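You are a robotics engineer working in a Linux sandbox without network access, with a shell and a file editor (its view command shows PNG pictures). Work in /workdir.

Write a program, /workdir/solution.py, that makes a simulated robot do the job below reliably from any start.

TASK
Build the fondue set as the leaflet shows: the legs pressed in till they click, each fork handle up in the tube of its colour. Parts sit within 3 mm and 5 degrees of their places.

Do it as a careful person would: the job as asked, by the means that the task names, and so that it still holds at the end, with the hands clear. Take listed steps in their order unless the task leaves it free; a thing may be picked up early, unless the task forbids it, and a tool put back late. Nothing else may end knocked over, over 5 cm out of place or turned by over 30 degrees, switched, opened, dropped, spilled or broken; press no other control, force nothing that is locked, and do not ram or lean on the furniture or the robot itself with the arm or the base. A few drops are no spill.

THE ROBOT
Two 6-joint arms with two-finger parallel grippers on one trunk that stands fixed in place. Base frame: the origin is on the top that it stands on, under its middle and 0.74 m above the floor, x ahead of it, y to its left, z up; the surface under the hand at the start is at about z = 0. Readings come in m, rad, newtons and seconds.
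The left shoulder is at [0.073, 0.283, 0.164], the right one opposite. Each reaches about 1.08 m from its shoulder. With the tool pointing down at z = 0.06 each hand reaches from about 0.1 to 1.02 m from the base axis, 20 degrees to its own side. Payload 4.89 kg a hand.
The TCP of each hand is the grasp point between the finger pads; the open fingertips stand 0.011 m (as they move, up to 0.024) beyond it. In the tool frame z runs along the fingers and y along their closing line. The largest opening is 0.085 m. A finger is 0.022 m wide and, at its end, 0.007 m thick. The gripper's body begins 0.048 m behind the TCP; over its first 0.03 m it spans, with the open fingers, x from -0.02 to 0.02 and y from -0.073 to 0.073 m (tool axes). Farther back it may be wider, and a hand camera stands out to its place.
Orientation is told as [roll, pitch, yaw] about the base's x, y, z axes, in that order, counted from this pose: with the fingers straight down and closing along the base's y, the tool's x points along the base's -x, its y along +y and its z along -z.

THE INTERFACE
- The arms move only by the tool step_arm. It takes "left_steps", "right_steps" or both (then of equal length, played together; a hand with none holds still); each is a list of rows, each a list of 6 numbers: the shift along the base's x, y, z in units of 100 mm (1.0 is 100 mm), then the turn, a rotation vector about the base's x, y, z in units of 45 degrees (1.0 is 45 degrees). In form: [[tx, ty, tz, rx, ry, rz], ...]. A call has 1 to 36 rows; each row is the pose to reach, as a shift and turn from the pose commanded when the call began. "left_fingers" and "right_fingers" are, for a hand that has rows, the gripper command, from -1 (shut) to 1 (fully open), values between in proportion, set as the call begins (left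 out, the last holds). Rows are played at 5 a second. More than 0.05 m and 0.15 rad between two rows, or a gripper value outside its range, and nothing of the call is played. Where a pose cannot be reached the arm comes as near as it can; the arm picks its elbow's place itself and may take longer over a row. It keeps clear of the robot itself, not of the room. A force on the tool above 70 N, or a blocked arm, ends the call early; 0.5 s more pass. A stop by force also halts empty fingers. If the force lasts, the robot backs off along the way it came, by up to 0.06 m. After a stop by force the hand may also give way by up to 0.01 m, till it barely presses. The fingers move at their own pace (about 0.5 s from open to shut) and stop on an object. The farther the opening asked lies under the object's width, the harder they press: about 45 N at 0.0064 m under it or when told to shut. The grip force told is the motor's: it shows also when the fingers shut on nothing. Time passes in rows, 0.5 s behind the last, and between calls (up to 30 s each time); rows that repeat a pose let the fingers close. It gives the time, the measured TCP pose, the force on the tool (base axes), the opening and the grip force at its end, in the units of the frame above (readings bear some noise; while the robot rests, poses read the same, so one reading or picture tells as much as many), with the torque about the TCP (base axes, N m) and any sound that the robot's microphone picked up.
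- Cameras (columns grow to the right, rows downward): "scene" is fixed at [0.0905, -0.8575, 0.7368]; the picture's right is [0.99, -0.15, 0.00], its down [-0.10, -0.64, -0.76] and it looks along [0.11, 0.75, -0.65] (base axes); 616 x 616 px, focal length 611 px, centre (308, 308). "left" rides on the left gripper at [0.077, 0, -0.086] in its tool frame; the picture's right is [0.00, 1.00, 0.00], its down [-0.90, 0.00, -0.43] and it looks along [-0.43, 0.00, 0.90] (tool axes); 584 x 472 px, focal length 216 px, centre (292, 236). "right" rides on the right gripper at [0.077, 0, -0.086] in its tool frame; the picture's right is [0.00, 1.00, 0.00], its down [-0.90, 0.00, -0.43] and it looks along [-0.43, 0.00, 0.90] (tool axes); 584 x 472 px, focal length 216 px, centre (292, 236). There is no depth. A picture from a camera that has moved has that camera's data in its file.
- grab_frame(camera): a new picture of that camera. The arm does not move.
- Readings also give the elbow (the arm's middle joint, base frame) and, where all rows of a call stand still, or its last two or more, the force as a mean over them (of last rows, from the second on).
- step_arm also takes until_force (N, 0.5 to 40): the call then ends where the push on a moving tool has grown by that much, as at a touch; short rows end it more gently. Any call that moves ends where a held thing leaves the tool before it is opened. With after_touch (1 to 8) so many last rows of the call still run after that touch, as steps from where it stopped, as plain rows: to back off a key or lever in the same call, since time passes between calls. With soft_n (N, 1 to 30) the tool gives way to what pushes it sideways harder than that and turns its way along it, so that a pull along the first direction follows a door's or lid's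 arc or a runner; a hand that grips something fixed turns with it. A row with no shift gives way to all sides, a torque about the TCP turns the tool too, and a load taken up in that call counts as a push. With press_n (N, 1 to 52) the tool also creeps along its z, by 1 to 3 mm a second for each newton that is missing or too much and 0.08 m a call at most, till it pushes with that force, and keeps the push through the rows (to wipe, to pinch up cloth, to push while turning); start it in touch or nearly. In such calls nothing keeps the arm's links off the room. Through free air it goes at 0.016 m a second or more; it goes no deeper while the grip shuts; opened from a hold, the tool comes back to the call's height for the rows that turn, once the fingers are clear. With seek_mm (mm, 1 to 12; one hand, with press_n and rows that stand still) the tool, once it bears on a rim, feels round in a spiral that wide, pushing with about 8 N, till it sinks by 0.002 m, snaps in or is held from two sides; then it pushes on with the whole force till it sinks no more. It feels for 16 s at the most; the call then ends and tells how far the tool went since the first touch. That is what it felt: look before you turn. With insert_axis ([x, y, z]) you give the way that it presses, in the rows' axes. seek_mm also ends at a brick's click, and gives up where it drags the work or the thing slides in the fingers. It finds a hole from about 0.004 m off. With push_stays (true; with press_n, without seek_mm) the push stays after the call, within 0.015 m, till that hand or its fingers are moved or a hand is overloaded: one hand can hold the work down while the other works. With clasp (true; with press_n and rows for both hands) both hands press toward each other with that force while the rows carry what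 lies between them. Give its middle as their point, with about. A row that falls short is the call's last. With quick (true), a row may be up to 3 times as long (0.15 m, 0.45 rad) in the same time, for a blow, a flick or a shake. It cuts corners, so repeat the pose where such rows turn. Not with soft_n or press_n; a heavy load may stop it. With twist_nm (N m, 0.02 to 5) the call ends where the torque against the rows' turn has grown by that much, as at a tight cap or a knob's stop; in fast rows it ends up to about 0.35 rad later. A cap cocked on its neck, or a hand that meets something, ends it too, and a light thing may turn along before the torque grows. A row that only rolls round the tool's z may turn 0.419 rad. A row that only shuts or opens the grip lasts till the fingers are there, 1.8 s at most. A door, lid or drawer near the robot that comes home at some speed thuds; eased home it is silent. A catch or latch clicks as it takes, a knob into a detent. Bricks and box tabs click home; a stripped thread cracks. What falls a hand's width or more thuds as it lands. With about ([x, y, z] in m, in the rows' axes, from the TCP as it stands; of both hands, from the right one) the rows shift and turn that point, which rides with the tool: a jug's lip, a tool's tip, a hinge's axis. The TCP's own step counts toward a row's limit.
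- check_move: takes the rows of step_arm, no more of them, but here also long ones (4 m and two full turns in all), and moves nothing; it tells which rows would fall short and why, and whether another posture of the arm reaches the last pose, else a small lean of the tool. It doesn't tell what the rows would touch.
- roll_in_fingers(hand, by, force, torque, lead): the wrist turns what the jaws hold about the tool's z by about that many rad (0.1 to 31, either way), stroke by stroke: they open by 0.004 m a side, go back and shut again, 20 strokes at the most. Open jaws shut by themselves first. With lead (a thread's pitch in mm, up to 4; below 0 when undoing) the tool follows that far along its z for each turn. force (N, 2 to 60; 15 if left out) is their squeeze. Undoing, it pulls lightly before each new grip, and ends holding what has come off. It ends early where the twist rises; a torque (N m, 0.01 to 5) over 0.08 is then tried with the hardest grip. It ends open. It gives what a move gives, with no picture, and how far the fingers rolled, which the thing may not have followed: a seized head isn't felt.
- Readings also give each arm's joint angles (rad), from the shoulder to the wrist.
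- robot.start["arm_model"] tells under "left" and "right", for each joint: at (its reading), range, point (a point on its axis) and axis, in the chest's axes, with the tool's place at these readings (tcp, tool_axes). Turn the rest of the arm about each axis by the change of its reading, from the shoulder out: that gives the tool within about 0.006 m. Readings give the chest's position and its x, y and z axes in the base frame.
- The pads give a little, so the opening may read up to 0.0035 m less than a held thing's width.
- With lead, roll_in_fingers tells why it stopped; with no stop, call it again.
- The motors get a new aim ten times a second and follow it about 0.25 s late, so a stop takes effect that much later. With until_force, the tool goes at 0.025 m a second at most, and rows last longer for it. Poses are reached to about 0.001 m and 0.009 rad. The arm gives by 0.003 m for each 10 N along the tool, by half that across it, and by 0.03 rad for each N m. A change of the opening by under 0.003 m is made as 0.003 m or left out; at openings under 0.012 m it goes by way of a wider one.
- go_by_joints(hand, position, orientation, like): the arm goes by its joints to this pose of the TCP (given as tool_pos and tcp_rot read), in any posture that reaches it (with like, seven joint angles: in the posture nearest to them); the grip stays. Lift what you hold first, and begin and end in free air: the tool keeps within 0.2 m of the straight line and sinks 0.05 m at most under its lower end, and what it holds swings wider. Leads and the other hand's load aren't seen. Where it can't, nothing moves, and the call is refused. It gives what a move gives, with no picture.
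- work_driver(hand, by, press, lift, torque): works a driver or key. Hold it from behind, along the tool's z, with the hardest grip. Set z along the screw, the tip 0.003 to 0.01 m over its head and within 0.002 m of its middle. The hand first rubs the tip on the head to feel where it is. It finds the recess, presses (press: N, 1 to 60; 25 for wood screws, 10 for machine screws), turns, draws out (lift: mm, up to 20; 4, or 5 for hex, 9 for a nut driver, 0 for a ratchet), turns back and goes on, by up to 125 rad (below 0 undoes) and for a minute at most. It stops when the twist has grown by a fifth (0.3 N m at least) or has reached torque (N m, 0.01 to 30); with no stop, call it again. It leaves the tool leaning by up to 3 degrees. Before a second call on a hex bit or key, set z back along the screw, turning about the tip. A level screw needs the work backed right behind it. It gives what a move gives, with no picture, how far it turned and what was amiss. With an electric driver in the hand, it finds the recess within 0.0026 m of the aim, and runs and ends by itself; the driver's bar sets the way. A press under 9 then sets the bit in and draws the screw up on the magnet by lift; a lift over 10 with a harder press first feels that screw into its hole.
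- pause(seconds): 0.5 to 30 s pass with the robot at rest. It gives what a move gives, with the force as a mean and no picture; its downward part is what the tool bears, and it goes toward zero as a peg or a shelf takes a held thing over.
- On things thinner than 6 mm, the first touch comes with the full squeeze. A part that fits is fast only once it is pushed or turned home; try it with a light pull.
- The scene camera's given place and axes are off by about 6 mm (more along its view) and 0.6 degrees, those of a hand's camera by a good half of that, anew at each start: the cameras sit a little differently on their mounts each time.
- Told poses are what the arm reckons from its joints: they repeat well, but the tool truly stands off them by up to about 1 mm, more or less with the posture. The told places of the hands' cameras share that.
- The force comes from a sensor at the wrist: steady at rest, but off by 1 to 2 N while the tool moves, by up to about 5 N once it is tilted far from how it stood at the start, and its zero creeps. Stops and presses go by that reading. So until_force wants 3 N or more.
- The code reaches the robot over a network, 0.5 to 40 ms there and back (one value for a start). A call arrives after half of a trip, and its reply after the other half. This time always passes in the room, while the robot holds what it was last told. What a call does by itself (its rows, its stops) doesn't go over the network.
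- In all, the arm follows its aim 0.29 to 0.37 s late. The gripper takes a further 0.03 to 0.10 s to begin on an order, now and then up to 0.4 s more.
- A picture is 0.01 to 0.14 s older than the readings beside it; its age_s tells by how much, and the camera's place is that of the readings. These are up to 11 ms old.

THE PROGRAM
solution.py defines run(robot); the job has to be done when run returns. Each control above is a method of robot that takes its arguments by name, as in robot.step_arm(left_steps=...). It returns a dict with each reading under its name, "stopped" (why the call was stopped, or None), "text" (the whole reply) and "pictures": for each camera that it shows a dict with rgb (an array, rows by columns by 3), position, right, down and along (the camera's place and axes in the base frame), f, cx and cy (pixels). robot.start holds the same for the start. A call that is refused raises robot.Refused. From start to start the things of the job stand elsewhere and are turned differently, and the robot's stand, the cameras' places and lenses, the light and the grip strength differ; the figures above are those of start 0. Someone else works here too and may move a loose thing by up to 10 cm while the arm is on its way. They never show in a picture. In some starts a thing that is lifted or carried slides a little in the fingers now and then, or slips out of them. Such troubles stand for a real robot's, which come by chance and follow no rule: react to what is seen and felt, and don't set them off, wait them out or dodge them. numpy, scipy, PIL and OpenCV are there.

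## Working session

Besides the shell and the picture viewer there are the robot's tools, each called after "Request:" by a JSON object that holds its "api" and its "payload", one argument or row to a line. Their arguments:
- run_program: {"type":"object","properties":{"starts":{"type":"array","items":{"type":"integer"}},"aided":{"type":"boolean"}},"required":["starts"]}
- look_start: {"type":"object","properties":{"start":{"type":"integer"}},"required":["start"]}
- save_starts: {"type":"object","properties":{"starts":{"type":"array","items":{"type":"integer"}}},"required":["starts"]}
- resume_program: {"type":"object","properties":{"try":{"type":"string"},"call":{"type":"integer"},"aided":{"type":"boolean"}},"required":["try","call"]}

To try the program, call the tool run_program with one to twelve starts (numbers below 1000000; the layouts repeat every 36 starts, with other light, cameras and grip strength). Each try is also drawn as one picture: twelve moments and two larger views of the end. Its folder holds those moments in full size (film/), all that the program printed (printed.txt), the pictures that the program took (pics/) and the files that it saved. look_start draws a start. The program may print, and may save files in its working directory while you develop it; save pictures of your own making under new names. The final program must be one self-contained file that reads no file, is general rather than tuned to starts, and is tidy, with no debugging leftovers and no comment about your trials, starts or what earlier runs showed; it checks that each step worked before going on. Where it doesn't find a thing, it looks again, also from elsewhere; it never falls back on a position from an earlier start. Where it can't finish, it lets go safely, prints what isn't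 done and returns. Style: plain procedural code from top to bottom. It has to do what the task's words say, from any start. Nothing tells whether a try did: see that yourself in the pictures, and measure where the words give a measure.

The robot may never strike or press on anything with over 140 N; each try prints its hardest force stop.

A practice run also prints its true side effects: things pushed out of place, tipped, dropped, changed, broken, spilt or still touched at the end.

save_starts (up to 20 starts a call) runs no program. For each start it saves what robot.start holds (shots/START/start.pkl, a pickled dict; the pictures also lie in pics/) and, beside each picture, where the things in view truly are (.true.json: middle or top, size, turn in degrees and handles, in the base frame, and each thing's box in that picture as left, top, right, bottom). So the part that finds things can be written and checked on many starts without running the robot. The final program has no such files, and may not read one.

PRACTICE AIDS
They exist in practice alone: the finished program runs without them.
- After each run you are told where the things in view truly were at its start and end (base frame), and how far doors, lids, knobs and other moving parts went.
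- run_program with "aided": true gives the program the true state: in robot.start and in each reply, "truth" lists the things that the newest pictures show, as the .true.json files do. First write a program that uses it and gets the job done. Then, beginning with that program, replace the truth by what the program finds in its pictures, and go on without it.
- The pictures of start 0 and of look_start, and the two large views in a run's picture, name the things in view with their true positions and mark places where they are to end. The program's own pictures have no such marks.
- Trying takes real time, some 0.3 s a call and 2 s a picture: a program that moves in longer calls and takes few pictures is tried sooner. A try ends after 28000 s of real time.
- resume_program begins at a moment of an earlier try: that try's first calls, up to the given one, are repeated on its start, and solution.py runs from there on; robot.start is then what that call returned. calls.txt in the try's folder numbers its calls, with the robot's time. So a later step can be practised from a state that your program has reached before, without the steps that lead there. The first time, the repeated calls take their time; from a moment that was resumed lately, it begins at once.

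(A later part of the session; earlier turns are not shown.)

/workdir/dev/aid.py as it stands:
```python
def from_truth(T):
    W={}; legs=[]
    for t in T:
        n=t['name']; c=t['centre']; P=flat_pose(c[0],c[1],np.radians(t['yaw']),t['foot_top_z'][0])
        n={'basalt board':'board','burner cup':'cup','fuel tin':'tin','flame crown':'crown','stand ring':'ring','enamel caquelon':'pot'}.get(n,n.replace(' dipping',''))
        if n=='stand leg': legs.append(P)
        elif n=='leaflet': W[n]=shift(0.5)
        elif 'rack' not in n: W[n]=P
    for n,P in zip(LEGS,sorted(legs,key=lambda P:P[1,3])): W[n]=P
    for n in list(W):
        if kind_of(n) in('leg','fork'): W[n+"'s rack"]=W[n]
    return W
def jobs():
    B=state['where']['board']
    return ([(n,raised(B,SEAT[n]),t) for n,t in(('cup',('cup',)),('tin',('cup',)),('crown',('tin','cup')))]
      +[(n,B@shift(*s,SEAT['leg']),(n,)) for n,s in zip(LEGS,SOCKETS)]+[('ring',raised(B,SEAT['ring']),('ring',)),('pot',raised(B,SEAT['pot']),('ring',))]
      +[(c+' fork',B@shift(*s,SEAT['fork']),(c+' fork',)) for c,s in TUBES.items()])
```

```bash
cd /workdir; cat dev/src/80* dev/src/90* dev/debug.py
```

```text
# ---------------------------------------------------------------- taking a part and putting it in its place

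# The height over its seat at which a part is still clear of what takes it.
ENTRY = {"cup": 0.012, "tin": 0.024, "crown": 0.016, "leg": 0.024, "ring": 0.014, "pot": 0.016, "fork": 0.060}
DOWN = [0, 0, -1]
# A fork stands on so small a foot that it often tips against its tube's rim when it is let go.
FORK_PLACINGS = 20


def place_of(name):
    """A part's place in the board's frame."""
    kind = kind_of(name)
    spot = SOCKETS[LEGS.index(name)] if kind == "leg" else TUBES[name.split()[0]] if kind == "fork" else (0, 0)
    return shift(*spot, SEAT[kind])


def target_of(name):
    """Where to put a part; tin and crown go halfway toward the part that takes them."""
    holder = state["aboard"].get({"tin": "cup", "crown": "tin"}.get(name), np.eye(4))
    return state["where"]["board"] @ shift(*holder[:2, 3] / 2) @ place_of(name)


def note_aboard(name, pose):
    state["where"][name], state["aboard"][name] = pose, inverse(state["where"]["board"]) @ pose


def holding(name, hand):
    return abs(gap_of(hand) - GRIP[kind_of(name)][0]) < 0.0035


def rise(hand, height, **options):
    return straight(hand, raised(state["aim"][hand], height), **options)


def let_go(name, hand):
    set_fingers(hand, GRIP[kind_of(name)][1])
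    state["held"] = ()
    rise(hand, 0.07, step=0.02, rest=1)


def lose(name, hand):
    """Opens the hand, takes it up and notes that a part which isn't on the board has to be looked for."""
    let_go(name, hand)
    if name not in state["aboard"]:
        forget(name)


def between_pads(in_tool):
    """A rod's pose in the tool frame once the pads have pressed it flat between them."""
    axis = in_tool[:3, 2]
    pose = small_pose([0, 0, 0, *np.cross(axis, unit(axis * [1, 0, 1]))]) @ shift(*-in_tool[:3, 3]) @ in_tool
    return shift(in_tool[0, 3], 0, in_tool[2, 3]) @ pose


def grip(name, hand, grasp, view):
    """Takes hold of the part that the hand is above and sets it upright; gives its pose in the tool frame, or None."""
    kind, where = kind_of(name), state["where"]
    _, opening, _, _, lift, _ = GRIP[kind]
    planned, pose = where[name], locate(name, view, where[name], any_turn=True)
    if pose is None:
        return forget(name)
    where[name] = pose
    if abs(wrapped(yaw_of(pose) - yaw_of(planned))) > 0.15:
        return None
    pivot = 0.018 * in_rack(name)
    pick = upright(pose, pivot) @ grasp
    straight(hand, raised(pick, lift - 0.01), gap=opening)
    arrived = straight(hand, pick, step=0.005, rest=2, until_force=8)
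    seen = locate(name, look(hand), pose)
    if not arrived or seen is None or apart(upright(seen), upright(pose)) > 0.004:
        return lose(name, hand)
    set_fingers(hand, 0.0)
    if not holding(name, hand):
        return lose(name, hand)
    view, tool, outline = look(hand), tool_pose(hand), full_outline(name)
    pose = tool @ between_pads(inverse(tool) @ seen) if name in RODS else locate(name, view, seen, 0.006)
    if pose is None:
        return lose(name, hand)
    state["held outline"] = as_seen(view, OUTLINES["held " + outline], pose) if name in RODS else OUTLINES[outline]
    in_tool, where[name], state["held"] = inverse(tool) @ pose, upright(pose, pivot), (name,)
    if name in RODS:
        straight(hand, where[name] @ inverse(in_tool), step=0.002, rest=2)
    return in_tool


def lift_out(name, hand):
    """Lifts the gripped part; tells whether it came free and is still in the hand."""
    kind, pick = kind_of(name), state["aim"][hand]
    free = name not in RODS or straight(hand, raised(pick, 0.03), step=0.004, until_force=6)
    if not free and holding(name, hand) and name in LEGS and name in state["aboard"]:
        state["done"].add(name)
    if free:
        straight(hand, raised(pick, GRIP[kind][4]), step=0.015, rest=1)
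    if not holding(name, hand):
        return lose(name, hand)
    if free and in_rack(name):
        free = agreement(look(hand), OUTLINES[kind + " hole"], state["where"][name], 0.4 * NEARBY)[0].max() > 0.3
    if not free:
        straight(hand, pick, step=0.004, until_force=6)
        return let_go(name, hand)
    state["aboard"].pop(name, None)
    return True


def carry(name, hand, in_tool, target):
    """Takes the held part to above the target; gives how it is turned against the target, or None."""
    for _, release in best_release(hand, name, in_tool, target)[:12:3]:
        if holding(name, hand) and travel(hand, [raised(release, GRIP[kind_of(name)][5]), release], load=(name, in_tool)):
            return inverse(target) @ release @ in_tool
    return None


def lower(name, hand, release):
    """Lowers the held part onto its seat, feeling round if it lands on a rim; tells whether it got there."""
    low_enough = release[2, 3] + 0.35 * ENTRY[kind_of(name)]
    straight(hand, raised(release, -0.008), step=0.002, until_force=5)
    if holding(name, hand) and tool_pose(hand)[2, 3] > low_enough:
        play(hand, [state["aim"][hand]] * 2, press_n=8, seek_mm=4, insert_axis=DOWN)
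        rise(hand, 0.002)
        straight(hand, shift(*state["aim"][hand][:2, 3] - release[:2, 3], -0.008) @ release, step=0.002, until_force=5)
    return tool_pose(hand)[2, 3] < low_enough and holding(name, hand)


def put(name, hand, in_tool):
    """Brings the held part onto its seat and keeps hold of it; tells whether that worked. If not, it is put back."""
    kind = kind_of(name)
    for _ in range(3):
        spin = carry(name, hand, in_tool, target_of(name))
        if spin is None:
            break
        for _ in range(2):
            view, tool = look(hand), tool_pose(hand)
            in_tool = held_pose(name, view, tool, in_tool)
            in_place = locate_board(view, (name, tool @ in_tool))
            release = target_of(name) @ spin @ inverse(in_tool)
            if not in_place or not straight(hand, raised(release, ENTRY[kind]), step=0.005, rest=1, until_force=6):
                break
        else:
            if lower(name, hand, release):
                return True
        if not holding(name, hand):
            break
        rise(hand, max(raised(release, GRIP[kind][5])[2, 3] - state["aim"][hand][2, 3], 0.01), step=0.01)
        if not in_place:
            score, board = find_board([masked(look(hand), [part_shape(name, tool_pose(hand) @ in_tool)])])
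            if score < LEAST_RATING:
                break
            set_board(board)
    origin = state["where"][name]
    spin = carry(name, hand, in_tool, origin)
    if spin is not None:
        lower(name, hand, origin @ spin @ inverse(in_tool))
    elif holding(name, hand):
        rise(hand, -0.3, step=0.01, until_force=5)
    lose(name, hand)
    return False


def press_home(name, hand, clicks):
    """Presses a leg into its socket with the shut fingers on its point; tells whether it clicked."""
    if state["clicks"] == clicks:
        set_fingers(hand, 0.024)
        tool = state["aim"][hand].copy()
        clear = 0.005 + 0.011 * np.sin(lean_of(tool))
        tool[:3, 3] = apply(target_of(name), [0, 0, SIZE["leg"][1] + clear]) - fingertip_reach(0.0) * tool[:3, 2]
        straight(hand, tool, step=0.015)
        set_fingers(hand, 0.0)
        rise(hand, -clear - 0.006, step=0.002, until_force=6)
    for force in (20, 35, 50):
        if state["clicks"] == clicks:
            play(hand, [state["aim"][hand]] * 3, press_n=force, insert_axis=DOWN)
    rise(hand, 0.0001)
    return state["clicks"] > clicks


def check_place(name, view):
    """Looks whether a part on the board stands in its place, and notes where it is."""
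    pose = locate(name, view, state["where"][name], any_turn=True) if locate_board(view) else None
    if pose is None:
        return False
    note_aboard(name, pose)
    on_board, middle = state["aboard"][name], shift(z=SIZE[kind_of(name)][1] / 2)
    askew = abs(wrapped(yaw_of(on_board), PERIOD[name])) if name in PERIOD else 0.0
    # A fork that won't stay upright may rest against its tube's rim.
    limit = 0.007 if name in FORKS and state["placings"].count(name) >= FORK_PLACINGS else 0.0025
    return apart(on_board @ middle, place_of(name) @ middle) < limit and askew < 0.06


def install(name, hand, grasp):
    """One attempt at a part, with the hand above it; tells whether the part is in its place now."""
    view = look(hand)
    if name in state["aboard"] and name not in LEGS and check_place(name, view):
        return True
    state["tried"][name].append((hand, state["aim"][hand]))
    in_tool, clicks = grip(name, hand, grasp, view), state["clicks"]
    in_tube = name in FORKS and name in state["aboard"]
    if in_tool is None or not (in_tube or lift_out(name, hand) and put(name, hand, in_tool)):
        return False
    note_aboard(name, target_of(name))
    state["placings"].append(name)
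    if name in FORKS:
        state["tried"][name].clear()
    clicked = name in LEGS and press_home(name, hand, clicks)
    let_go(name, hand)
    return clicked if name in LEGS else check_place(name, look(hand))


# ---------------------------------------------------------------- the job

STAGES = (("cup",), ("tin",), ("crown",), LEGS, ("ring",), ("pot",), FORKS)


def start_up(robot):
    state.clear()
    state.update(robot=robot, reading=robot.start, where={}, aboard={}, done=set(), held=(), clicks=0, placings=[],
                 tried={name: [] for name in PARTS}, mount={hand: np.eye(4) for hand in HANDS},
                 base={hand: np.array(robot.start["arm_model"][hand]["point"][0]) * [1, 1, 0] for hand in HANDS})
    state["aim"] = {hand: tool_pose(hand) for hand in HANDS}


def still_to_do(names):
    """The parts that aren't in place; those that will stand in a shoulder's way come last."""
    def room(name):
        return min(apart(target_of(name), shift(*base)) for base in state["base"].values())
    return sorted((name for name in names if name not in state["done"]), key=room, reverse=True)


def do_stage(names):
    """Puts these parts in place, in any order; tells whether that worked."""
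    stuck = 0
    for _ in range(4 + sum(FORK_PLACINGS + 3 if name in FORKS else 4 for name in names)):
        if not still_to_do(names) or stuck > 1:
            break
        if stuck or any(name not in state["where"] for name in names):
            survey(names)
        for name in still_to_do(names):
            choice = choose_grasp(name, target_of(name)) if name in state["where"] else None
            if choice:
                stuck, (hand, grasp, trip) = 0, choice
                if not take_trip(hand, trip, FULL_GAP):
                    state["tried"][name].append((hand, state["where"][name] @ grasp))
                    draw_back()
                elif install(name, hand, grasp):
                    state["done"].add(name)
                break
        else:
            stuck += 1
    return not still_to_do(names)


def build():
    survey(PARTS)
    if "board" not in state["where"]:
        return
    for hand in HANDS:
        if not calibrate(hand):
            survey(PARTS)
            calibrate(hand)
    if not all(do_stage(names) for names in STAGES):
        return
    for _ in range(3):
        # A last look at the parts that later moves could have disturbed, till none needs touching.
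        placings = len(state["placings"])
        state["done"] -= {"pot", *FORKS}
        if not do_stage(("pot", *FORKS)) or len(state["placings"]) == placings:
            return


def run(robot):
    start_up(robot)
    build()
    draw_back()
    left_over = [name for names in STAGES for name in names if name not in state["done"]]
    print("Not done, these parts are not in place: " + ", ".join(left_over) if left_over else "The fondue set is built.")

# ======== development wrapper (not part of the final program)
import pickle, time as _time, sys as _sys, traceback as _tb
_CAP,_CPU=int(globals().get("CAP",900)),500; _LOG=[]; _OUT=open('notes.txt','w')
def dbg(*a): print(*a,file=_OUT,flush=True)
def _caller(skip=('look','play','straight','follow','set_fingers','take_trip','travel','<genexpr>','<listcomp>','w','step_arm','grab_frame','_caller')):
    f=_sys._getframe(1)
    while f and f.f_code.co_name in skip: f=f.f_back
    return f"{f.f_code.co_name}:{f.f_lineno}"
def _fmt(x):
    if isinstance(x,np.ndarray) and x.shape==(4,4):
        return '<%.1f %.1f %.1f y%.1f l%.1f>'%(*x[:3,3]*1000,np.degrees(yaw_of(x)),np.degrees(lean_of(x)))
    if isinstance(x,np.ndarray): return str(np.round(x,3).tolist()) if x.size<8 else 'arr'
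    if isinstance(x,dict): return 'v%s'%x['id'] if 'id' in x else '{'+', '.join(f'{k}:{_fmt(v)}' for k,v in x.items())+'}'
    if isinstance(x,(list,tuple)): return '['+' '.join(_fmt(v) for v in x[:12])+']'
    if isinstance(x,(float,np.floating)): return '%.4g'%x
    return str(x)
class _Proxy:
    def __init__(s,r): s.r=r; s.start=r.start; s.Refused=r.Refused; s.n=0
    def __getattr__(s,k): return getattr(s.r,k)
    def step_arm(s,**k):
        if s.n>_CAP or _time.process_time()>_CPU: raise RuntimeError('cap')
        try: r=s.r.step_arm(**k)
        except s.Refused as e: dbg('REFUSED',_caller(),e); raise
        s.n+=1; h='left' if 'left_steps' in k else 'right'
        extra=[l[:60] if 'as much as was asked' in l else l for l in r['text'].split('\n') if not l.startswith(('time','left_','right_','chest','left joints','right joints'))]
        o={a:b for a,b in k.items() if 'steps' not in a and a!='insert_axis'}
        dbg(f"   #{s.n} {_caller()} {h[0]} t={r['time']} p={r[h+'_tool_pos']} F={r[h+'_contact_force']} g={r[h+'_finger_gap']}",_fmt(o) if o else '',extra or '')
        return r
    def grab_frame(s,camera):
        r=s.r.grab_frame(camera=camera); s.n+=1; p=dict(r['pictures'][camera]); f=f"v{len(_LOG):03d}.png"
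        cv2.imwrite(f,p.pop('rgb')[:,:,::-1])
        _LOG.append(dict(file=f,tag=_caller()+' '+str(state.get('doing','')),hand=camera,pic=p,tool=tool_pose(camera),gap=gap_of(camera),truth=r.get('truth',[]),call=s.n,
                         q={h:posture_now(h) for h in HANDS},base=state['base'],mount=dict(state['mount']),where=dict(state['where']),aboard=dict(state['aboard']),held=state.get('held')))
        pickle.dump(_LOG,open('log.pkl','wb'))
        return r
_look=look
def look(hand):
    v=_look(hand); v['id']=len(_LOG)-1; return v
def _truth_near(P,name):
    k=kind_of(name); word={'pot':'caquelon'}.get(k,k)
    C=[t for t in (_LOG[-1]['truth'] if _LOG else []) if t['name'].endswith(word)]
    if not C: return ''
    c=apply(P,[0,0,SIZE[k][1]/2 if k in SIZE else .0357]); t=min(C,key=lambda t:np.linalg.norm(t['centre']-c))
    e=(c-t['centre'])*1000; per={'ring':120,'pot':180,'board':360}.get(k)
    return 'ERR %.1f %.1f %.1f'%tuple(e)+(' yaw %.1f'%wrapped(np.degrees(yaw_of(P))-t['yaw'],per) if per else '')+f" tilt {t['tilt']}"
def _trace(name):
    f=globals().get(name)
    if f is None: return
    def w(*a,**k):
        if name in _OPEN: dbg('>>>',name,_fmt(a))
        if name in ('install',): state['doing']=a[0]
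        t0=_time.process_time(); r=f(*a,**k); dt=_time.process_time()-t0
        P=[x for x in (r if isinstance(r,tuple) else (r,)) if isinstance(x,np.ndarray) and x.shape==(4,4)]
        N=[x for x in a if isinstance(x,str) and x not in HANDS]
        dbg('<<<' if name in _OPEN else ' ',name,'' if name in _OPEN else _fmt(a),'->',_fmt(r),_truth_near(P[0],N[0]) if P and N and name in _ERR else '','(%.1fs)'%dt if dt>1 else '')
        return r
    globals()[name]=w
_OPEN=('install','survey','calibrate')
_ERR=()
for _n in _OPEN+_ERR+('find_things','lower','grip','lift_out','put','press_home','check_place'): _trace(_n)
_hp=held_pose
def held_pose(name,view,tool,in_tool):
    r=_hp(name,view,tool,in_tool); o=state['held outline']
    dbg('  held_pose',name,_fmt(view),'score %.2f -> %.2f'%(agreement(view,o,tool@in_tool)[0][0],agreement(view,o,tool@r)[0][0]),'' if r is in_tool else 'SLID '+_fmt(((tool@r)[:3,3]-(tool@in_tool)[:3,3])*1000),_fmt(tool@r),_truth_near(tool@r,name)); return r
_lb=locate_board
def locate_board(view,load=None):
    r=_lb(view,load); B=state['where']['board']; a=agreement(without_parts(view,load=load),OUTLINES['board'],B)
    dbg('  board',_fmt(view),r,'score %.2f share %.2f'%(a[0][0],a[1][0]),_truth_near(B,'board')); return r
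_lo=locate
def locate(name,view,*a,**k):
    P=_lo(name,view,*a,**k)
    dbg('  locate',name,_fmt(view),None if P is None else 'score %.2f '%score_of(view,full_outline(name,in_rack(name)),P)+_fmt(P)+' '+_truth_near(P,name)); return P
_lt=locate_top
def locate_top(name,view,*a):
    P=_lt(name,view,*a)
    if name not in state['aboard'] or _sys._getframe(1).f_code.co_name=='grip': dbg('  top',name,_fmt(view),None if P is None else 'score %.2f '%score_of(view,full_outline(name,name in LEGS),P)+_fmt(P)+' '+_truth_near(P,name))
    return P
_fp=find_part
def find_part(name,*a):
    r=_fp(name,*a); dbg('  find',name,_fmt(r)); return r
_fb=find_board
def find_board(*a):
    r=_fb(*a); dbg('  find board',_fmt(r)); return r
def _final(robot):
    T={}
    for e in _LOG:
        for t in e['truth']:
            if t['name']!='stand leg': T[t['name']]=t
    if 'basalt board' not in T: return
    b=T['basalt board']; B=inverse(flat_pose(*b['centre'][:2],np.radians(b['yaw']))); out=[]
    for n,t in T.items():
        if 'rack' in n or n in('leaflet','basalt board'): continue
        c=n.split()[0]; p=apply(B,t['centre'])[:2]-TUBES.get(c,(0,0))
        out.append('%s %.1f/%d'%(n.split()[-1 if c not in TUBES else 0][:3],np.linalg.norm(p)*1000,t['tilt'])+('/y%d'%wrapped(t['yaw']-b['yaw'],180) if c=='enamel' else ''))
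    dbg('FINAL',*out)
_run=run
def run(robot):
    try: _run(_Proxy(robot))
    except Exception as e: dbg(_tb.format_exc()); print('EXCEPTION',repr(e))
    finally:
        if state.get('robot') is not None: _final(robot)
        dbg('cpu',_time.process_time(),_fmt(state.get('where')))
```

```bash
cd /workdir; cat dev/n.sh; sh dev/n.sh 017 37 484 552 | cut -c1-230
```

```text
#!/bin/sh
# n.sh RUN START from to : notes, compact
sed -n "${3:-1},${4:-9999}p" /workdir/runs/$(printf %03d $1)_start$2/notes.txt | grep -v "look_round\|draw_back\|  find [^b]" | sed 's/{[a-z]*_fingers:[-0-9.]*}//; s/{until_force:[0-9]*}//; s/ (left hand)//; s/ (right hand)//; s/: the force on the tool changed.*//; s/ tilt 0$//; s/^ *//; s/, / /g' | cut -c1-${W:-170}sed: can't read /workdir/runs/015_start37/notes.txt: No such file or directory
```

```bash
cd /workdir; cat dev/vt.py dev/crops.py dev/s.py /tmp/ed.py dev/mk_resume.py
```

```text
import glob,pickle,sys,time,os
src=''.join(open(f).read() for f in sorted(glob.glob('/workdir/dev/src/[1-6]*.py')))
exec(src); exec(open('/workdir/dev/aid.py').read())
np.set_printoptions(precision=2,suppress=True,linewidth=200)
def load(run):
    L=pickle.load(open(run+'/log.pkl','rb'))
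    for e in L: e['run']=run
    state['base']={'left':np.array([.06,.42,0]),'right':np.array([.06,-.42,0])}
    if 'base' in L[0]: state['base']=L[0]['base']; return L
    for e in L[:2]: state['base'][e['hand']]=state['base'][e['hand']]+(e['tool']-skeleton(e['hand'],e['q'][e['hand']])['poses'][0])[:3,3]*[1,1,0]
    return L
def view_of(e):
    p=dict(e['pic']); p['rgb']=cv2.imread(e['run']+'/'+e['file'])[:,:,::-1]; v=make_view(e['hand'],p,e['tool'],e['gap'],e['q']); v['rgb']=p['rgb']; return v
RUNS=sorted(glob.glob('/workdir/runs/00[56]_*'))
def calibrate_run(run,force=False):
    f=run+'/mount.pkl'
    if os.path.exists(f) and not force: state['mount']=pickle.load(open(f,'rb')); return
    L=load(run); state['mount']={h:np.eye(4) for h in HANDS}; B=from_truth(L[0]['truth']+L[1]['truth']+L[4]['truth'])['board']
    for h in HANDS:
        V=[view_of(e) for e in L if e['tag']=='calib' and e['hand']==h]
        if not V: continue
        P=fit(V,OUTLINES['board'],B,[.005,.005,0,0,0,.03],reaches=(8,6,4,3,2,1.5,1.5),mount_slack=.003)
        m=state['mount'][h]
        print(run[-8:],h,len(V),'board',(P-B)[:2,3]*1000,round(np.degrees(wrapped(yaw_of(P)-yaw_of(B))),2),'mount',m[:3,3]*1000,np.degrees(Rotation.from_matrix(m[:3,:3]).as_rotvec()),np.array([agreement(v,OUTLINES['board'],P)[0][0] for v in V]))
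    pickle.dump(state['mount'],open(f,'wb'))
def overlay(v,items,box=None,z=3,mask=False):
    im=np.ascontiguousarray(v['rgb'][:,:,::-1]).copy()
    if mask: im[~v['free']]=im[~v['free']]//2+np.array([0,70,0],np.uint8)
    im=cv2.resize(im,None,fx=z,fy=z,interpolation=cv2.INTER_CUBIC); pts=[]
    for o,P in items:
        _,_,px,_,sh=project(v,o,P); pts+=list(px[:,sh].T)
        for q in px[:,sh].T: cv2.circle(im,tuple(int(x) for x in np.round((q+.5)*z-.5)),1,(255,0,255),-1)
    if box:
        c=(np.min(pts,0)+np.max(pts,0))/2*z if pts else np.array([292,236])*z
        return cv2.getRectSubPix(im,box,(float(c[0]),float(c[1])))
    return im
def sheet(T,cols):
    T=list(T)
    while len(T)%cols: T.append(T[0]*0)
    cv2.imwrite('/tmp/f.jpg',np.vstack([np.hstack(T[i:i+cols]) for i in range(0,len(T),cols)]),[1,90])
def stats(items,groups,reach=2.5):
    """items: (view,pose,mount); groups: name->rows"""
    for n,rows in groups.items():
        rows=rows.astype(np.float32); E=[];J=[];A=[];N=0
        for v,P,m in items:
            state['mount']=m
            pts,nr,er,st,_=edge_errors(v,rows,P,reach); sh=project(v,rows,P)[4].sum(); N+=sh
            loc=nr@(inverse(P)@camera_of(v))[:3,:3].T
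            if len(er): E+=list(er); J+=list(np.c_[np.linalg.norm(loc[:,:2],axis=1),loc[:,2]]/1000)
            if sh>3: A.append(agreement(v,rows,P)[0][0])
        E=np.array(E);J=np.array(J)
        if len(E)>5:
            r=least_squares(lambda x:np.r_[E-J@x,.3*x[1]],[0,0],loss='cauchy',f_scale=.4)
            print(f"{n:20s} n={N:5d} fnd={len(E)/N:.2f} bias={np.median(E):5.2f}px dr={r.x[0]:5.2f} dz={r.x[1]:5.2f} mad={np.median(abs(r.fun)):.2f} agree={np.mean(A):.2f} p10={np.percentile(A,10):.2f}")
def true_pose(e,name,near=None):
    W=from_truth(e['truth']); k=kind_of(name)
    C=[P for n,P in W.items() if n==name or k=='leg' and kind_of(n)=='leg']
    return min(C,key=lambda P:apart(P,e['tool'])) if C else None
def triples(kind):
    for r in RUNS:
        calibrate_run(r); L=load(r)
        for i,e in enumerate(L[:-3]):
            if e['tag'].startswith('pick') and kind_of(e['tag'])==kind and L[i+1]['tag'].startswith('at') and L[i+2]['tag'].startswith('lifted') and not (r.endswith('start1') and i>53):
                n=e['tag'][5:]; P=true_pose(L[i+1],n)
                if P is not None: yield n,P,L[i:i+5]
import sys,pickle,cv2,numpy as np,glob
# crops.py cols x0 x1 y0 y1 zoom run:start:tag ...
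cols,x0,x1,y0,y1=map(int,sys.argv[1:6]); z=float(sys.argv[6]); T=[]
for a in sys.argv[7:]:
    r,s,tag=a.split(':')
    for run in sorted(glob.glob(f'/workdir/runs/{int(r):03d}_start{s}')):
        L=pickle.load(open(run+'/log.pkl','rb'))
        for i,e in enumerate(L):
            if tag==str(i) or not tag.isdigit() and tag in e['tag']:
                im=cv2.resize(cv2.imread(run+'/'+e['file'])[y0:y1,x0:x1],None,fx=z,fy=z,interpolation=cv2.INTER_CUBIC); cv2.putText(im,f"{run.split('start')[-1]}:{i} {e['tag']}",(4,16),0,.5,(255,0,255),1); T.append(im)
while len(T)%cols and len(T)>cols: T.append(T[0]*0)
cv2.imwrite('/tmp/f.jpg',np.vstack([np.hstack(T[i:i+cols]) for i in range(0,len(T),cols)]),[1,90])
"""s.py RUN [START..]: one-line-per-event summary of debug runs"""
import sys,glob,re
for d in sorted(glob.glob(f'/workdir/runs/{int(sys.argv[1]):03d}_start*'),key=lambda d:int(d.split('start')[-1])):
    if len(sys.argv)>2 and d.split('start')[-1] not in sys.argv[2:]: continue
    out=[]; last=''; n=t=''; prev=None; checked=False
    for i,l in enumerate(open(d+'/notes.txt'),1):
        m=re.match(r'\s+#(\d+) \S+ . t=([\d.]+)',l)
        if m: n,t=m.groups()
        if l.startswith('>>> install'):
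            m=re.match(r'>>> install \[(.*) (left|right) <.* l([\d.]+)>',l); tl=round(180-float(m[3])); at=i; name=m[1]; checked=False
            tag=f"|{m[1].split()[0][:3]}:{m[2][0]}{tl or ''}"
            if tag!=prev: out.append(tag)
            prev=tag
        elif l.startswith('  check_place'): checked=True
        elif l.startswith('  grip'): checked=False
        elif l.startswith('<<< install') and 'True' not in l: out.append('t' if checked and 'fork' in name else f'FAIL@{at}')
        elif l.startswith('>>> survey'): out.append(f'S@{i}')
        elif l.startswith('  find_things'): out.append('r')
        elif l.startswith('<<< calibrate') and 'True' not in l: out.append('CALFAIL')
        elif 'SLID' in l and 'held_pose pot' not in l:
            v=[abs(float(x)) for x in re.search(r'SLID \[(.*?)\]',l)[1].split(',')]
            if max(v)>2: out.append('slid%.0f@%d'%(max(v),i))
        elif 'seek_mm' in l: out.append(f'seek@{i}')
        elif 'left the tool' in l: out.append(f'SLIP@{i}')
        elif 'thud' in l: out.append('thud')
        elif 'REFUSED' in l or 'Traceback' in l: out.append(l.strip()[:60]+f'@{i}')
        elif m and 'stopped' in l and ('force on the tool change' not in l or not re.search(r' (lower|rise):',l)): out.append(f'STOP@{i}')
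        elif m and 'short' in l: out.append(f'short@{i}')
        elif l.startswith('  board') and 'False' in l: out.append(f'noboard@{i}')
        elif l.startswith(('  locate','  top')):
            e=re.search(r'ERR (\S+) (\S+)',l)
            if l.rstrip().endswith('None'): out.append(f'none@{i}')
            elif e and max(abs(float(e[1])),abs(float(e[2])))>2.5: out.append(f'err{e[1]},{e[2]}@{i}')
        elif l.startswith('FINAL'): out.append('\n    '+l.strip())
        elif l.startswith('cpu'): last=l[:9]
    print(d.split('start')[-1],f'n={n} t={t}',last,' '.join(out).replace(' |','|').replace(' t t',' tt').replace('t t','tt'),open(d+'/printed.txt').read().strip()[-90:].replace('\n',' '))
def sub(f,a,b,n=1):
    f='/workdir/dev/src/'+f if '/' not in f else f
    s=open(f).read(); assert s.count(a)>=1,(f,a); open(f,'w').write(s.replace(a,b) if n==0 else s.replace(a,b,n))
def func(f,name,new):
    import re
    f='/workdir/dev/src/'+f if '/' not in f else f
    s=open(f).read(); a=s.index('def '+name+'('); m=re.search(r'\n\n\n|\n\n\Z|\n\Z',s[a:]); 
    s=s[:a]+new.strip('\n')+s[a+m.start():] if new.strip() else s[:a]+s[a+m.end():]
    open(f,'w').write(s)
"""mk_resume.py RUNDIR:CALL ... : prints python that restores the state logged at the last picture up to that call"""
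import sys,pickle,base64
S=[]
for a in sys.argv[1:]:
    r,c=a.split(':'); L=pickle.load(open('/workdir/runs/'+r+'/log.pkl','rb')); e=[e for e in L if e['call']<=int(c)][-1]
    S.append((e['hand'],e['tool'],{k:e[k] for k in('base','mount','where','aboard')}))
print(f'''
import pickle,base64
def restore(robot):
    class R: start=dict(robot.start,arm_model={{h:{{"point":[[0,0,0]]}} for h in HANDS}})
    start_up(R); state['robot']=robot; S=pickle.loads(base64.b64decode({base64.b64encode(pickle.dumps(S))!r}))
    state.update(min(S,key=lambda s:np.linalg.norm(s[1]-tool_pose(s[0])))[2])
    state['done']=set(state['aboard'])
''')
```

```bash
cd /workdir; sed -i 's/\$(printf %03d \$1)/$(printf %03d $(expr $1 + 0))/' dev/n.sh; W=220 sh dev/n.sh 17 37 484 556
```

```text
locate red fork v106 score 0.64 <202.9 -293.2 16.0 y92.4 l1.2> ERR 1.9 0.3 -0.5 tilt 1
check_place [red fork v106] -> True  
<<< install  -> True  
#336 do_stage:1348 r t=608.7 p=[-0.1974 -0.4255 0.4991] F=[0.2 0.6 -0.3] g=0.0424  
#337 do_stage:1348 l t=612.0 p=[0.2914 0.0584 0.2601] F=[-0.6 -0.3 0.2] g=0.0853  
#338 do_stage:1348 l t=615.3 p=[0.1599 0.2923 0.2517] F=[-0.3 -0.4 -0.2] g=0.0853  
>>> install [green fork left <0.0 0.0 173.7 y-135.0 l168.0>]
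locate green fork v107 score 0.74 <150.3 292.9 8.0 y-0.0 l1.6> ERR 0.9 0.9 -0.5 tilt 2
#340 grip:1175 l t=616.5 p=[0.1508 0.2933 0.2417] F=[-0.4 -0.5 0.3] g=0.0424  
#341 grip:1176 l t=620.0 p=[0.1506 0.2932 0.1821] F=[-0.4 0.1 0.0] g=0.0424  
locate green fork v108 score 0.46 <149.4 291.1 8.7 y-0.2 l4.5> ERR 3.1 2.5 -0.1 tilt 2
#343 grip:1180 l t=622.0 p=[0.1506 0.2931 0.1823] F=[0.1 -0.3 0.6] g=0.0127  
#345 grip:1190 l t=624.7 p=[0.1421 0.2852 0.1818] F=[0.3 0.1 -0.3] g=0.0127  
grip [green fork left <0.0 0.0 173.7 y-135.0 l168.0> v107] -> <38.7 0.0 169.3 y-133.9 l163.4>  
#346 lift_out:1197 l t=627.0 p=[0.1421 0.2848 0.2119] F=[-0.4 -0.2 -0.9] g=0.0127  
#347 lift_out:1201 l t=628.6 p=[0.1415 0.2851 0.2515] F=[-0.1 0.0 -1.2] g=0.0127  
lift_out [green fork left] -> True  
#349 carry:1216 l t=632.6 p=[0.2067 0.0011 0.4144] F=[-0.1 1.0 -1.1] g=0.0127  
#350 carry:1216 l t=636.3 p=[0.0553 -0.2883 0.264] F=[-1.2 0.6 -0.4] g=0.0127  
held_pose green fork v111 score -0.04 -> 0.61 SLID [3.519 -11.816 3.631] <62.0 -310.4 94.3 y-117.7 l1.9> ERR 4.1 -12.4 4.8 tilt 2
board v111 True score 0.12 share 0.15 ERR 2.8 -0.0 -0.3 yaw -0.6
#352 put:1244 l t=638.3 p=[0.0545 -0.2833 0.2457] F=[-1.0 0.6 -0.6] g=0.0127  
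held_pose green fork v112 score 0.00 -> 0.31 SLID [-6.047 19.894 -14.372] <53.1 -280.1 61.0 y-117.8 l5.0> ERR 0.7 0.2 -10.9
board v112 True score 0.10 share 0.12 ERR 2.8 -0.5 -0.3 yaw -0.6
#354 put:1244 l t=640.2 p=[0.0555 -0.2879 0.2606] F=[-0.4 0.2 -1.5] g=0.0127  
#355 lower:1224 l t=643.0 p=[0.0554 -0.2879 0.2445] F=[-0.9 0.7 0.2] g=0.0127  ['stopped in row 11
#356 lower:1226 l t=660.3 p=[0.0556 -0.2882 0.2441] F=[-1.2 -0.1 7.4] g=0.0127 {press_n:8 seek_mm:4} ['the left tool went since the first touch: [0.0002 -0.0004 -0.0004]']
#357 rise:1140 l t=661.3 p=[0.0556 -0.2879 0.2441] F=[-1.0 -0.7 3.6] g=0.0127  
#358 lower:1228 l t=662.4 p=[0.0557 -0.2882 0.2441] F=[-1.3 -0.6 0.4] g=0.0127  ['stopped in row 3
lower [green fork left <55.6 -288.3 200.3 y107.4 l160.5>] -> False  
#359 rise:1140 l t=664.0 p=[0.0557 -0.2877 0.2752] F=[-1.0 0.5 -1.4] g=0.0127  
#360 carry:1216 l t=665.1 p=[0.0557 -0.2877 0.2754] F=[-1.0 0.4 -1.2] g=0.0127  
held_pose green fork v113 score -0.08 -> 0.83 SLID [6.802 -21.418 5.733] <67.2 -319.9 96.8 y-117.6 l4.7> ERR 5.3 -14.8 -5.1 tilt 5
board v113 True score 0.12 share 0.15 ERR 2.4 0.7 -0.3 yaw -0.6
#362 put:1244 l t=667.2 p=[0.053 -0.2805 0.2572] F=[-1.4 0.4 -0.1] g=0.0127  
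held_pose green fork v114 score 0.00 -> 0.26 SLID [-6.456 20.768 -10.759] <52.2 -278.3 65.6 y-117.5 l5.0> ERR 1.7 -0.9 -17.3
board v114 True score 0.09 share 0.11 ERR 2.7 -0.2 -0.3 yaw -0.6
#364 put:1244 l t=668.9 p=[0.0545 -0.2871 0.2672] F=[-0.6 0.6 -0.9] g=0.0127  
#365 lower:1224 l t=672.5 p=[0.0547 -0.2872 0.2441] F=[-0.9 -0.3 1.0] g=0.0127  ['stopped in row 15
#366 lower:1226 l t=689.8 p=[0.0545 -0.2874 0.2437] F=[-1.1 0.3 7.5] g=0.0127 {press_n:8 seek_mm:4} ['the left tool went since the first touch: [-0.0002 -0.0002 -0.0004]']
#367 rise:1140 l t=690.8 p=[0.0545 -0.2876 0.2437] F=[-0.7 -0.2 4.2] g=0.0127  
#368 lower:1228 l t=691.9 p=[0.0547 -0.2874 0.2437] F=[-0.6 -0.6 1.0] g=0.0127  ['stopped in row 3
lower [green fork left <54.9 -286.6 207.1 y107.3 l160.5>] -> False  
#369 rise:1140 l t=693.5 p=[0.0545 -0.2872 0.2822] F=[-0.5 0.6 -1.2] g=0.0127  
#370 carry:1216 l t=694.6 p=[0.0546 -0.2867 0.2818] F=[-1.1 0.2 -1.3] g=0.0127  
held_pose green fork v115 score 0.00 -> 0.00  <59.0 -300.1 90.7 y-117.6 l0.1> ERR 2.0 -3.2 -17.8 tilt 4
board v115 True score 0.11 share 0.14 ERR 2.8 0.4 -0.3 yaw -0.6
#372 put:1244 l t=696.2 p=[0.0554 -0.2859 0.2674] F=[-1.2 -0.1 -0.3] g=0.0127  
held_pose green fork v116 score 0.00 -> 0.00  <59.8 -299.3 76.3 y-117.6 l0.1> ERR 1.8 -3.4 -18.2 tilt 4
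board v116 True score 0.12 share 0.14 ERR 3.4 -0.4 -0.3 yaw -0.6
#374 put:1244 l t=697.5 p=[0.0559 -0.2868 0.2674] F=[-1.1 0.5 -0.1] g=0.0127  
#375 lower:1224 l t=701.1 p=[0.0557 -0.2868 0.2436] F=[-0.7 0.6 0.8] g=0.0127  ['stopped in row 15
#376 lower:1226 l t=718.5 p=[0.0559 -0.287 0.2433] F=[-1.2 0.2 7.6] g=0.0127 {press_n:8 seek_mm:4} ['the left tool went since the first touch: [0.0003 -0.0003 -0.0003]']
#377 rise:1140 l t=719.4 p=[0.0562 -0.2873 0.2435] F=[-1.2 0.0 3.5] g=0.0127  
#378 lower:1228 l t=720.6 p=[0.0555 -0.2868 0.2433] F=[-0.9 0.6 0.6] g=0.0127  ['stopped in row 4
lower [green fork left <55.6 -286.8 207.1 y107.3 l160.5>] -> False  
#379 rise:1140 l t=722.2 p=[0.0556 -0.2871 0.2819] F=[-1.0 0.2 -0.5] g=0.0127  
#380 carry:1216 l t=725.5 p=[0.1952 -0.0155 0.4317] F=[-0.6 -0.2 -0.5] g=0.0127  
#381 carry:1216 l t=728.9 p=[0.1372 0.2857 0.2745] F=[0.0 -0.4 -0.7] g=0.0127  
#382 lower:1224 l t=736.2 p=[0.1379 0.286 0.2029] F=[0.2 0.1 0.1] g=0.0127  ['stopped in row 34
lower [green fork left <137.4 285.6 199.8 y-150.3 l160.5>] -> True  
#383 let_go:1144 l t=737.9 p=[0.1379 0.286 0.2028] F=[0.1 -0.1 -0.1] g=0.0424  
#384 rise:1140 l t=739.6 p=[0.1373 0.286 0.2731] F=[0.5 0.2 -1.2] g=0.0424  
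put [green fork left <38.7 0.0 169.3 y-133.9 l163.4>] -> False  (1.3s)
<<< install  -> False  (2.1s)
>>> survey [[red fork green fork blue fork yellow fork]]
find board [0.33 <127.4 -192.4 0.0 y92.4 l0.0>]
find_things [[v117 v118 v119]] -> None  
```

```bash
cd /workdir; OPENBLAS_NUM_THREADS=1 python3 dev/crops.py 3 150 434 0 330 1.7 17:37:107 17:37:108 17:37:109 17:37:110 17:37:111 17:37:112
```

```text
(no output)
```

View /tmp/f.jpg

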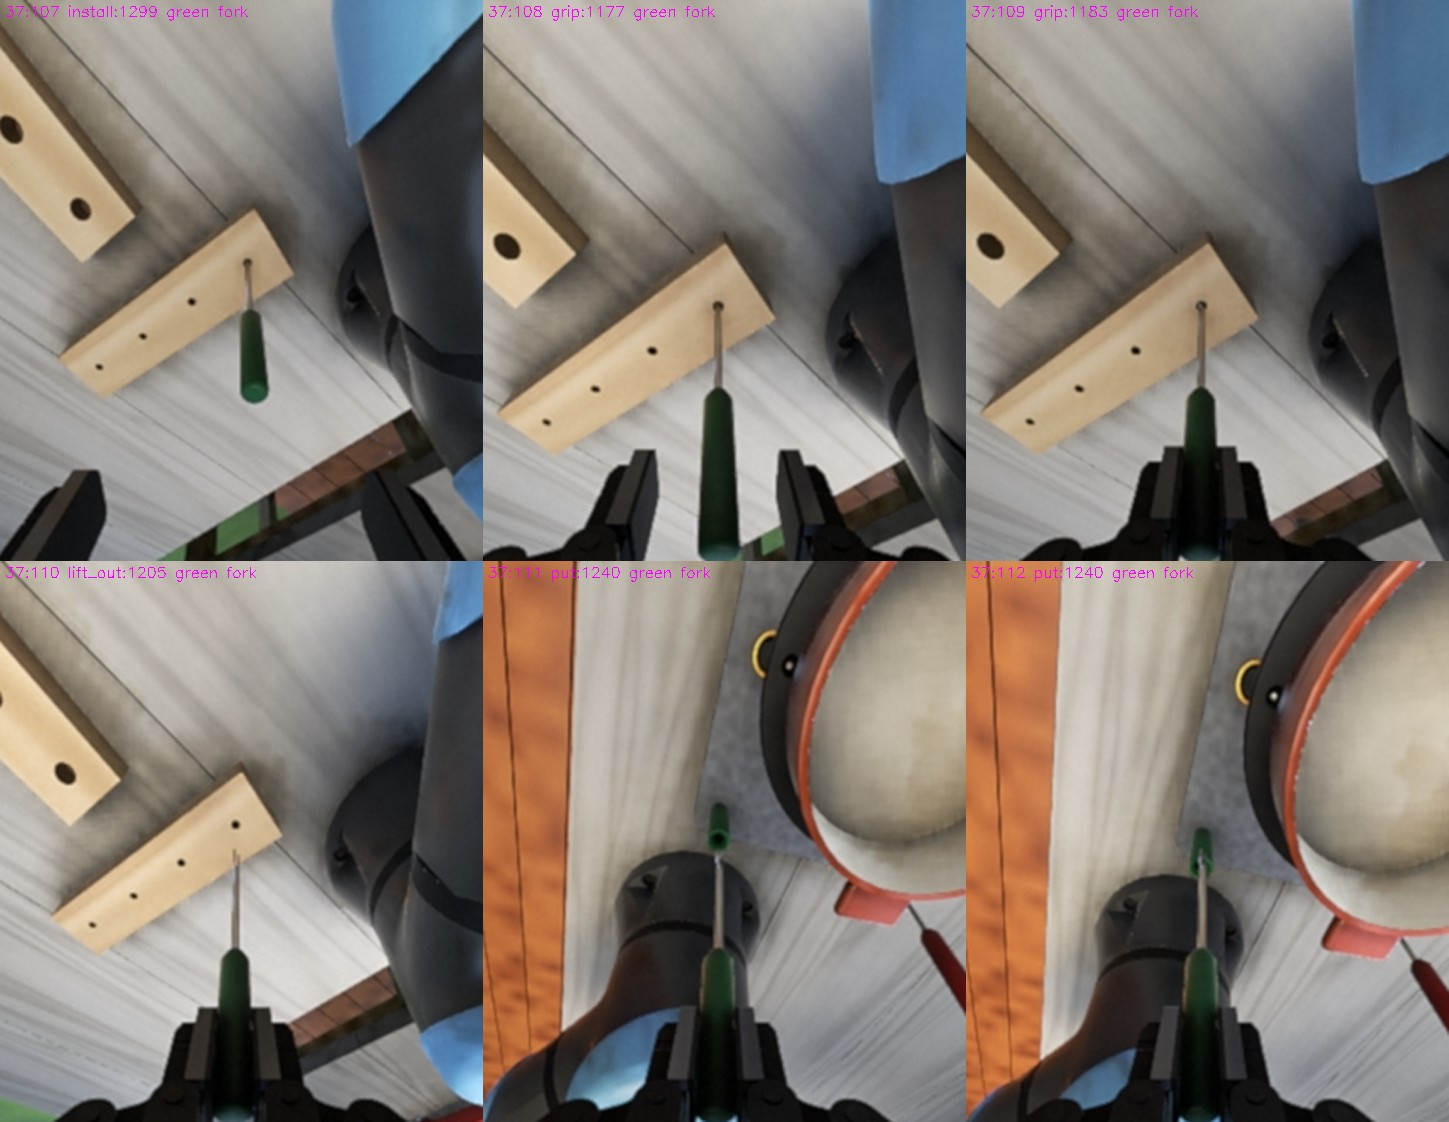

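```bash
cd /workdir; W=260 sh dev/n.sh 17 38 88 97; echo; W=200 sh dev/n.sh 17 38 198 222; echo; W=200 sh dev/n.sh 17 38 280 302; echo; W=400 sh dev/n.sh 17 40 124 131; echo;  W=400 sh dev/n.sh 17 41 190 196; grep -h "left the tool" runs/*/notes.txt runs/*/printed.txt | cut -c1-200
```

```text
board v23 True score 0.72 share 0.93 ERR -1.3 0.3 -0.3 yaw -0.1
locate tin v23 score 0.74 <283.1 197.1 20.0 y-175.1 l0.0> ERR -0.9 0.1 0.0
check_place [tin v23] -> True  
<<< install  -> True  
#64 do_stage:1348 r t=133.9 p=[0.2807 -0.0073 0.2396] F=[0.0 0.4 -0.2] g=0.0853  
#65 do_stage:1348 r t=137.5 p=[0.2074 -0.195 0.24] F=[0.0 0.3 -0.5] g=0.0853  
#66 do_stage:1348 r t=140.2 p=[0.1209 -0.2953 0.2088] F=[-0.5 0.1 0.1] g=0.0853  ["right hand out of reach approached as far as the arm can: row 10 (row 10: the arm would meet the robot's body; short by 0.008 m and 0.017 rad)"]
#69 do_stage:1348 r t=150.5 p=[0.0868 -0.114 0.4999] F=[0.1 0.1 -0.6] g=0.0853  

locate third leg v43 score 0.96 <225.8 448.7 8.0 y-0.0 l0.0> ERR -1.2 -1.3 0.0
#146 grip:1180 l t=283.2 p=[0.226 0.449 0.0897] F=[-1.2 -0.2 1.2] g=0.014  
#148 grip:1190 l t=284.7 p=[0.226 0.449 0.0897] F=[-1.3 -0.2 0.8] g=0.014  
grip [third leg left <0.0 0.0 81.7 y30.0 l168.0> v42] -> <16.4 -0.0 80.0 y30.5 l168.2>  
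#149 lift_out:1197 l t=287.0 p=[0.2258 0.4488 0.1197] F=[-1.6 0.1 -1.0] g=0.014  
#150 lift_out:1201 l t=288.5 p=[0.226 0.449 0.1596] F=[-1.2 -0.3 -0.9] g=0.014  
lift_out [third leg left] -> True  
#152 carry:1216 l t=293.6 p=[0.3844 0.3754 0.2498] F=[0.6 -0.1 -0.9] g=0.014  
#153 carry:1216 l t=298.3 p=[0.224 0.224 0.1571] F=[0.7 -1.0 -0.5] g=0.014  
held_pose third leg v46 score 0.77 -> 0.77  <224.4 223.9 75.4 y139.5 l0.1> ERR 1.3 -0.1 0.4
board v46 True score 0.67 share 0.49 ERR -0.4 -0.4 -0.3 yaw -0.4
#155 put:1244 l t=301.0 p=[0.2236 0.2241 0.1219] F=[0.0 -0.3 0.0] g=0.014  
held_pose third leg v47 score 0.30 -> 0.70 SLID [1.683 -0.541 -11.24] <225.8 223.5 29.0 y139.5 l0.2> ERR 2.6 -0.5 -11.0
board v47 True score 0.52 share 0.39 ERR -0.4 -0.7 -0.3 yaw -0.4
#157 put:1244 l t=302.7 p=[0.2219 0.2244 0.1331] F=[0.3 -0.4 -0.9] g=0.014  
#158 lower:1224 l t=305.5 p=[0.2221 0.224 0.1159] F=[1.9 -0.3 -0.4] g=0.014  ['stopped in row 12
lower [third leg left <222.1 224.1 108.9 y169.6 l168.2>] -> True  
put [third leg left <16.4 -0.0 80.0 y30.5 l168.2>] -> True  
#159 press_home:1270 l t=307.2 p=[0.2221 0.224 0.1159] F=[0.5 -0.5 0.0] g=0.0244  
#160 press_home:1274 l t=308.4 p=[0.2186 0.2247 0.1448] F=[0.6 -0.7 0.1] g=0.0244  
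#161 press_home:1275 l t=310.1 p=[0.2186 0.2247 0.1448] F=[0.8 -0.7 -0.4] g=0.0  
#162 rise:1140 l t=312.0 p=[0.2192 0.2246 0.138] F=[0.3 -0.2 1.7] g=0.0  ['stopped in row 7
#163 press_home:1279 l t=313.3 p=[0.2198 0.224 0.1375] F=[0.2 -0.2 18.2] g=0.0 {press_n:20} 
#164 press_home:1279 l t=314.6 p=[0.2194 0.2241 0.1361] F=[-3.8 2.9 35.4] g=0.0 {press_n:35} ['heard: snap']
#165 rise:1140 l t=315.6 p=[0.2194 0.2241 0.1361] F=[-3.9 2.7 34.9] g=0.0  

<<< install  -> True  (1.4s)
#202 do_stage:1348 l t=378.8 p=[0.3314 0.6117 0.2523] F=[0.3 -0.7 -0.6] g=0.0853  
>>> install [green fork left <0.0 0.0 174.2 y-135.0 l180.0>]
locate green fork v60 score 0.80 <333.8 613.4 8.0 y0.0 l0.0> ERR -0.2 -0.6 -0.5
#204 grip:1175 l t=380.6 p=[0.3338 0.6134 0.2424] F=[-0.6 -0.2 -0.7] g=0.0424  
#205 grip:1176 l t=384.3 p=[0.3341 0.6135 0.1825] F=[-0.2 -0.3 -0.4] g=0.0424  
locate green fork v61 score 0.70 <333.9 613.0 8.0 y0.0 l0.0> ERR -0.1 -1.0 -0.5
#207 grip:1180 l t=386.4 p=[0.3341 0.6135 0.1826] F=[-0.1 -0.2 0.4] g=0.0127  
#209 grip:1190 l t=387.9 p=[0.3341 0.6135 0.1826] F=[-0.3 -0.1 0.2] g=0.0127  
grip [green fork left <0.0 0.0 174.2 y-135.0 l180.0> v60] -> <0.1 0.0 174.6 y-135.2 l179.9>  
#210 lift_out:1197 l t=390.2 p=[0.3339 0.6134 0.2119] F=[-0.5 -0.5 -1.2] g=0.0127  
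#211 lift_out:1201 l t=391.7 p=[0.334 0.613 0.2525] F=[0.1 -0.4 -0.8] g=0.0127  
lift_out [green fork left] -> True  
#213 carry:1216 l t=394.9 p=[0.4505 0.3774 0.4157] F=[-0.3 0.4 -0.4] g=0.0108  
#214 carry:1216 l t=395.5 p=[0.451 0.3681 0.416] F=[0.2 0.0 -0.9] g=0.0  ['heard: thud' 'stopped in row 1: the held thing left the tool; the commanded pose is now the measured one']
#215 let_go:1144 l t=397.4 p=[0.451 0.3677 0.4158] F=[0.2 0.3 -1.1] g=0.0416  ['heard: thud']
#216 rise:1140 l t=399.1 p=[0.4514 0.3676 0.4856] F=[-0.2 -0.1 -1.1] g=0.0416  
put [green fork left <0.1 0.0 174.6 y-135.2 l179.9>] -> False  
<<< install  -> False  
>>> survey [[red fork green fork blue fork yellow fork]]

#86 do_stage:1348 l t=187.9 p=[0.2688 0.1928 0.2402] F=[0.2 -1.4 0.1] g=0.0853  
#87 do_stage:1348 l t=191.3 p=[0.1683 0.2635 0.1597] F=[0.2 -0.6 0.5] g=0.0853  
>>> install [first leg left <0.0 0.0 82.2 y-30.0 l180.0>]
locate first leg v30 score 0.91 <163.1 259.9 8.0 y-0.0 l0.0> ERR 0.1 0.9 0.0
#89 grip:1175 l t=193.0 p=[0.1629 0.2599 0.1499] F=[0.0 -0.4 0.3] g=0.0344  
#90 grip:1176 l t=195.3 p=[0.1632 0.2598 0.1165] F=[0.5 -1.0 0.6] g=0.0344  ["left hand out of reach approached as far as the arm can: row 8 (row 8: the arm would meet the robot's body; short by 0.006 m and 0.0 rad)"]
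locate first leg v31 score 0.87 <163.0 260.0 8.0 y0.0 l0.0> ERR -0.0 1.0 0.0
#92 let_go:1144 l t=196.9 p=[0.1633 0.2598 0.1166] F=[0.5 -0.9 0.4] g=0.0344  

#138 do_stage:1348 l t=266.2 p=[0.2399 0.344 0.1604] F=[0.6 -0.5 0.2] g=0.0853  
>>> install [second leg left <0.0 0.0 82.2 y-15.0 l180.0>]
locate second leg v42 score 0.92 <236.9 349.6 8.0 y-0.0 l0.0> ERR -0.1 0.6 0.0
#140 grip:1175 l t=267.9 p=[0.2373 0.3487 0.1502] F=[0.5 -0.7 -0.1] g=0.0345  
#141 grip:1176 l t=270.8 p=[0.2366 0.3495 0.1033] F=[0.5 -0.6 0.1] g=0.0345  ["left hand out of reach approached as far as the arm can: row 11 (row 11: the arm would meet the robot's body; short by 0.004 m and 0.0 rad)"]
locate second leg v43 score 0.88 <236.8 349.6 8.0 y-0.0 l0.0> ERR -0.2 0.6 0.0
#143 let_go:1144 l t=272.4 p=[0.2366 0.3494 0.1034] F=[0.3 -0.3 0.6] g=0.0345  
lift    l t=97.1 p=[0.1297, 0.0266, 0.0936] F=[0.7, -0.5, 0.1] g=0.0/25.0 ['stopped in row 4 (left hand): the held thing left the tool; the commanded pose is now the measured one']
   #41 fetch:1126 l t=100.1 p=[0.2087, -0.4167, 0.092] F=[-0.1, -0.1, -1.1] g=0.0  ['stopped in row 5 (left hand): the held thing left the tool; the commanded pose is now the measured one']
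   #191 rise:1076 r t=398.2 p=[0.326, -0.0822, 0.1378] F=[0.0, 0.6, -0.6] g=0.0  ['stopped in row 1 (right hand): the held thing left the tool; the commanded pose is now the measured one']
   #214 carry:1216 l t=395.5 p=[0.451, 0.3681, 0.416] F=[0.2, 0.0, -0.9] g=0.0  ['heard: thud', 'stopped in row 1 (left hand): the held thing left the tool; the commanded pose is now the measured one'
```

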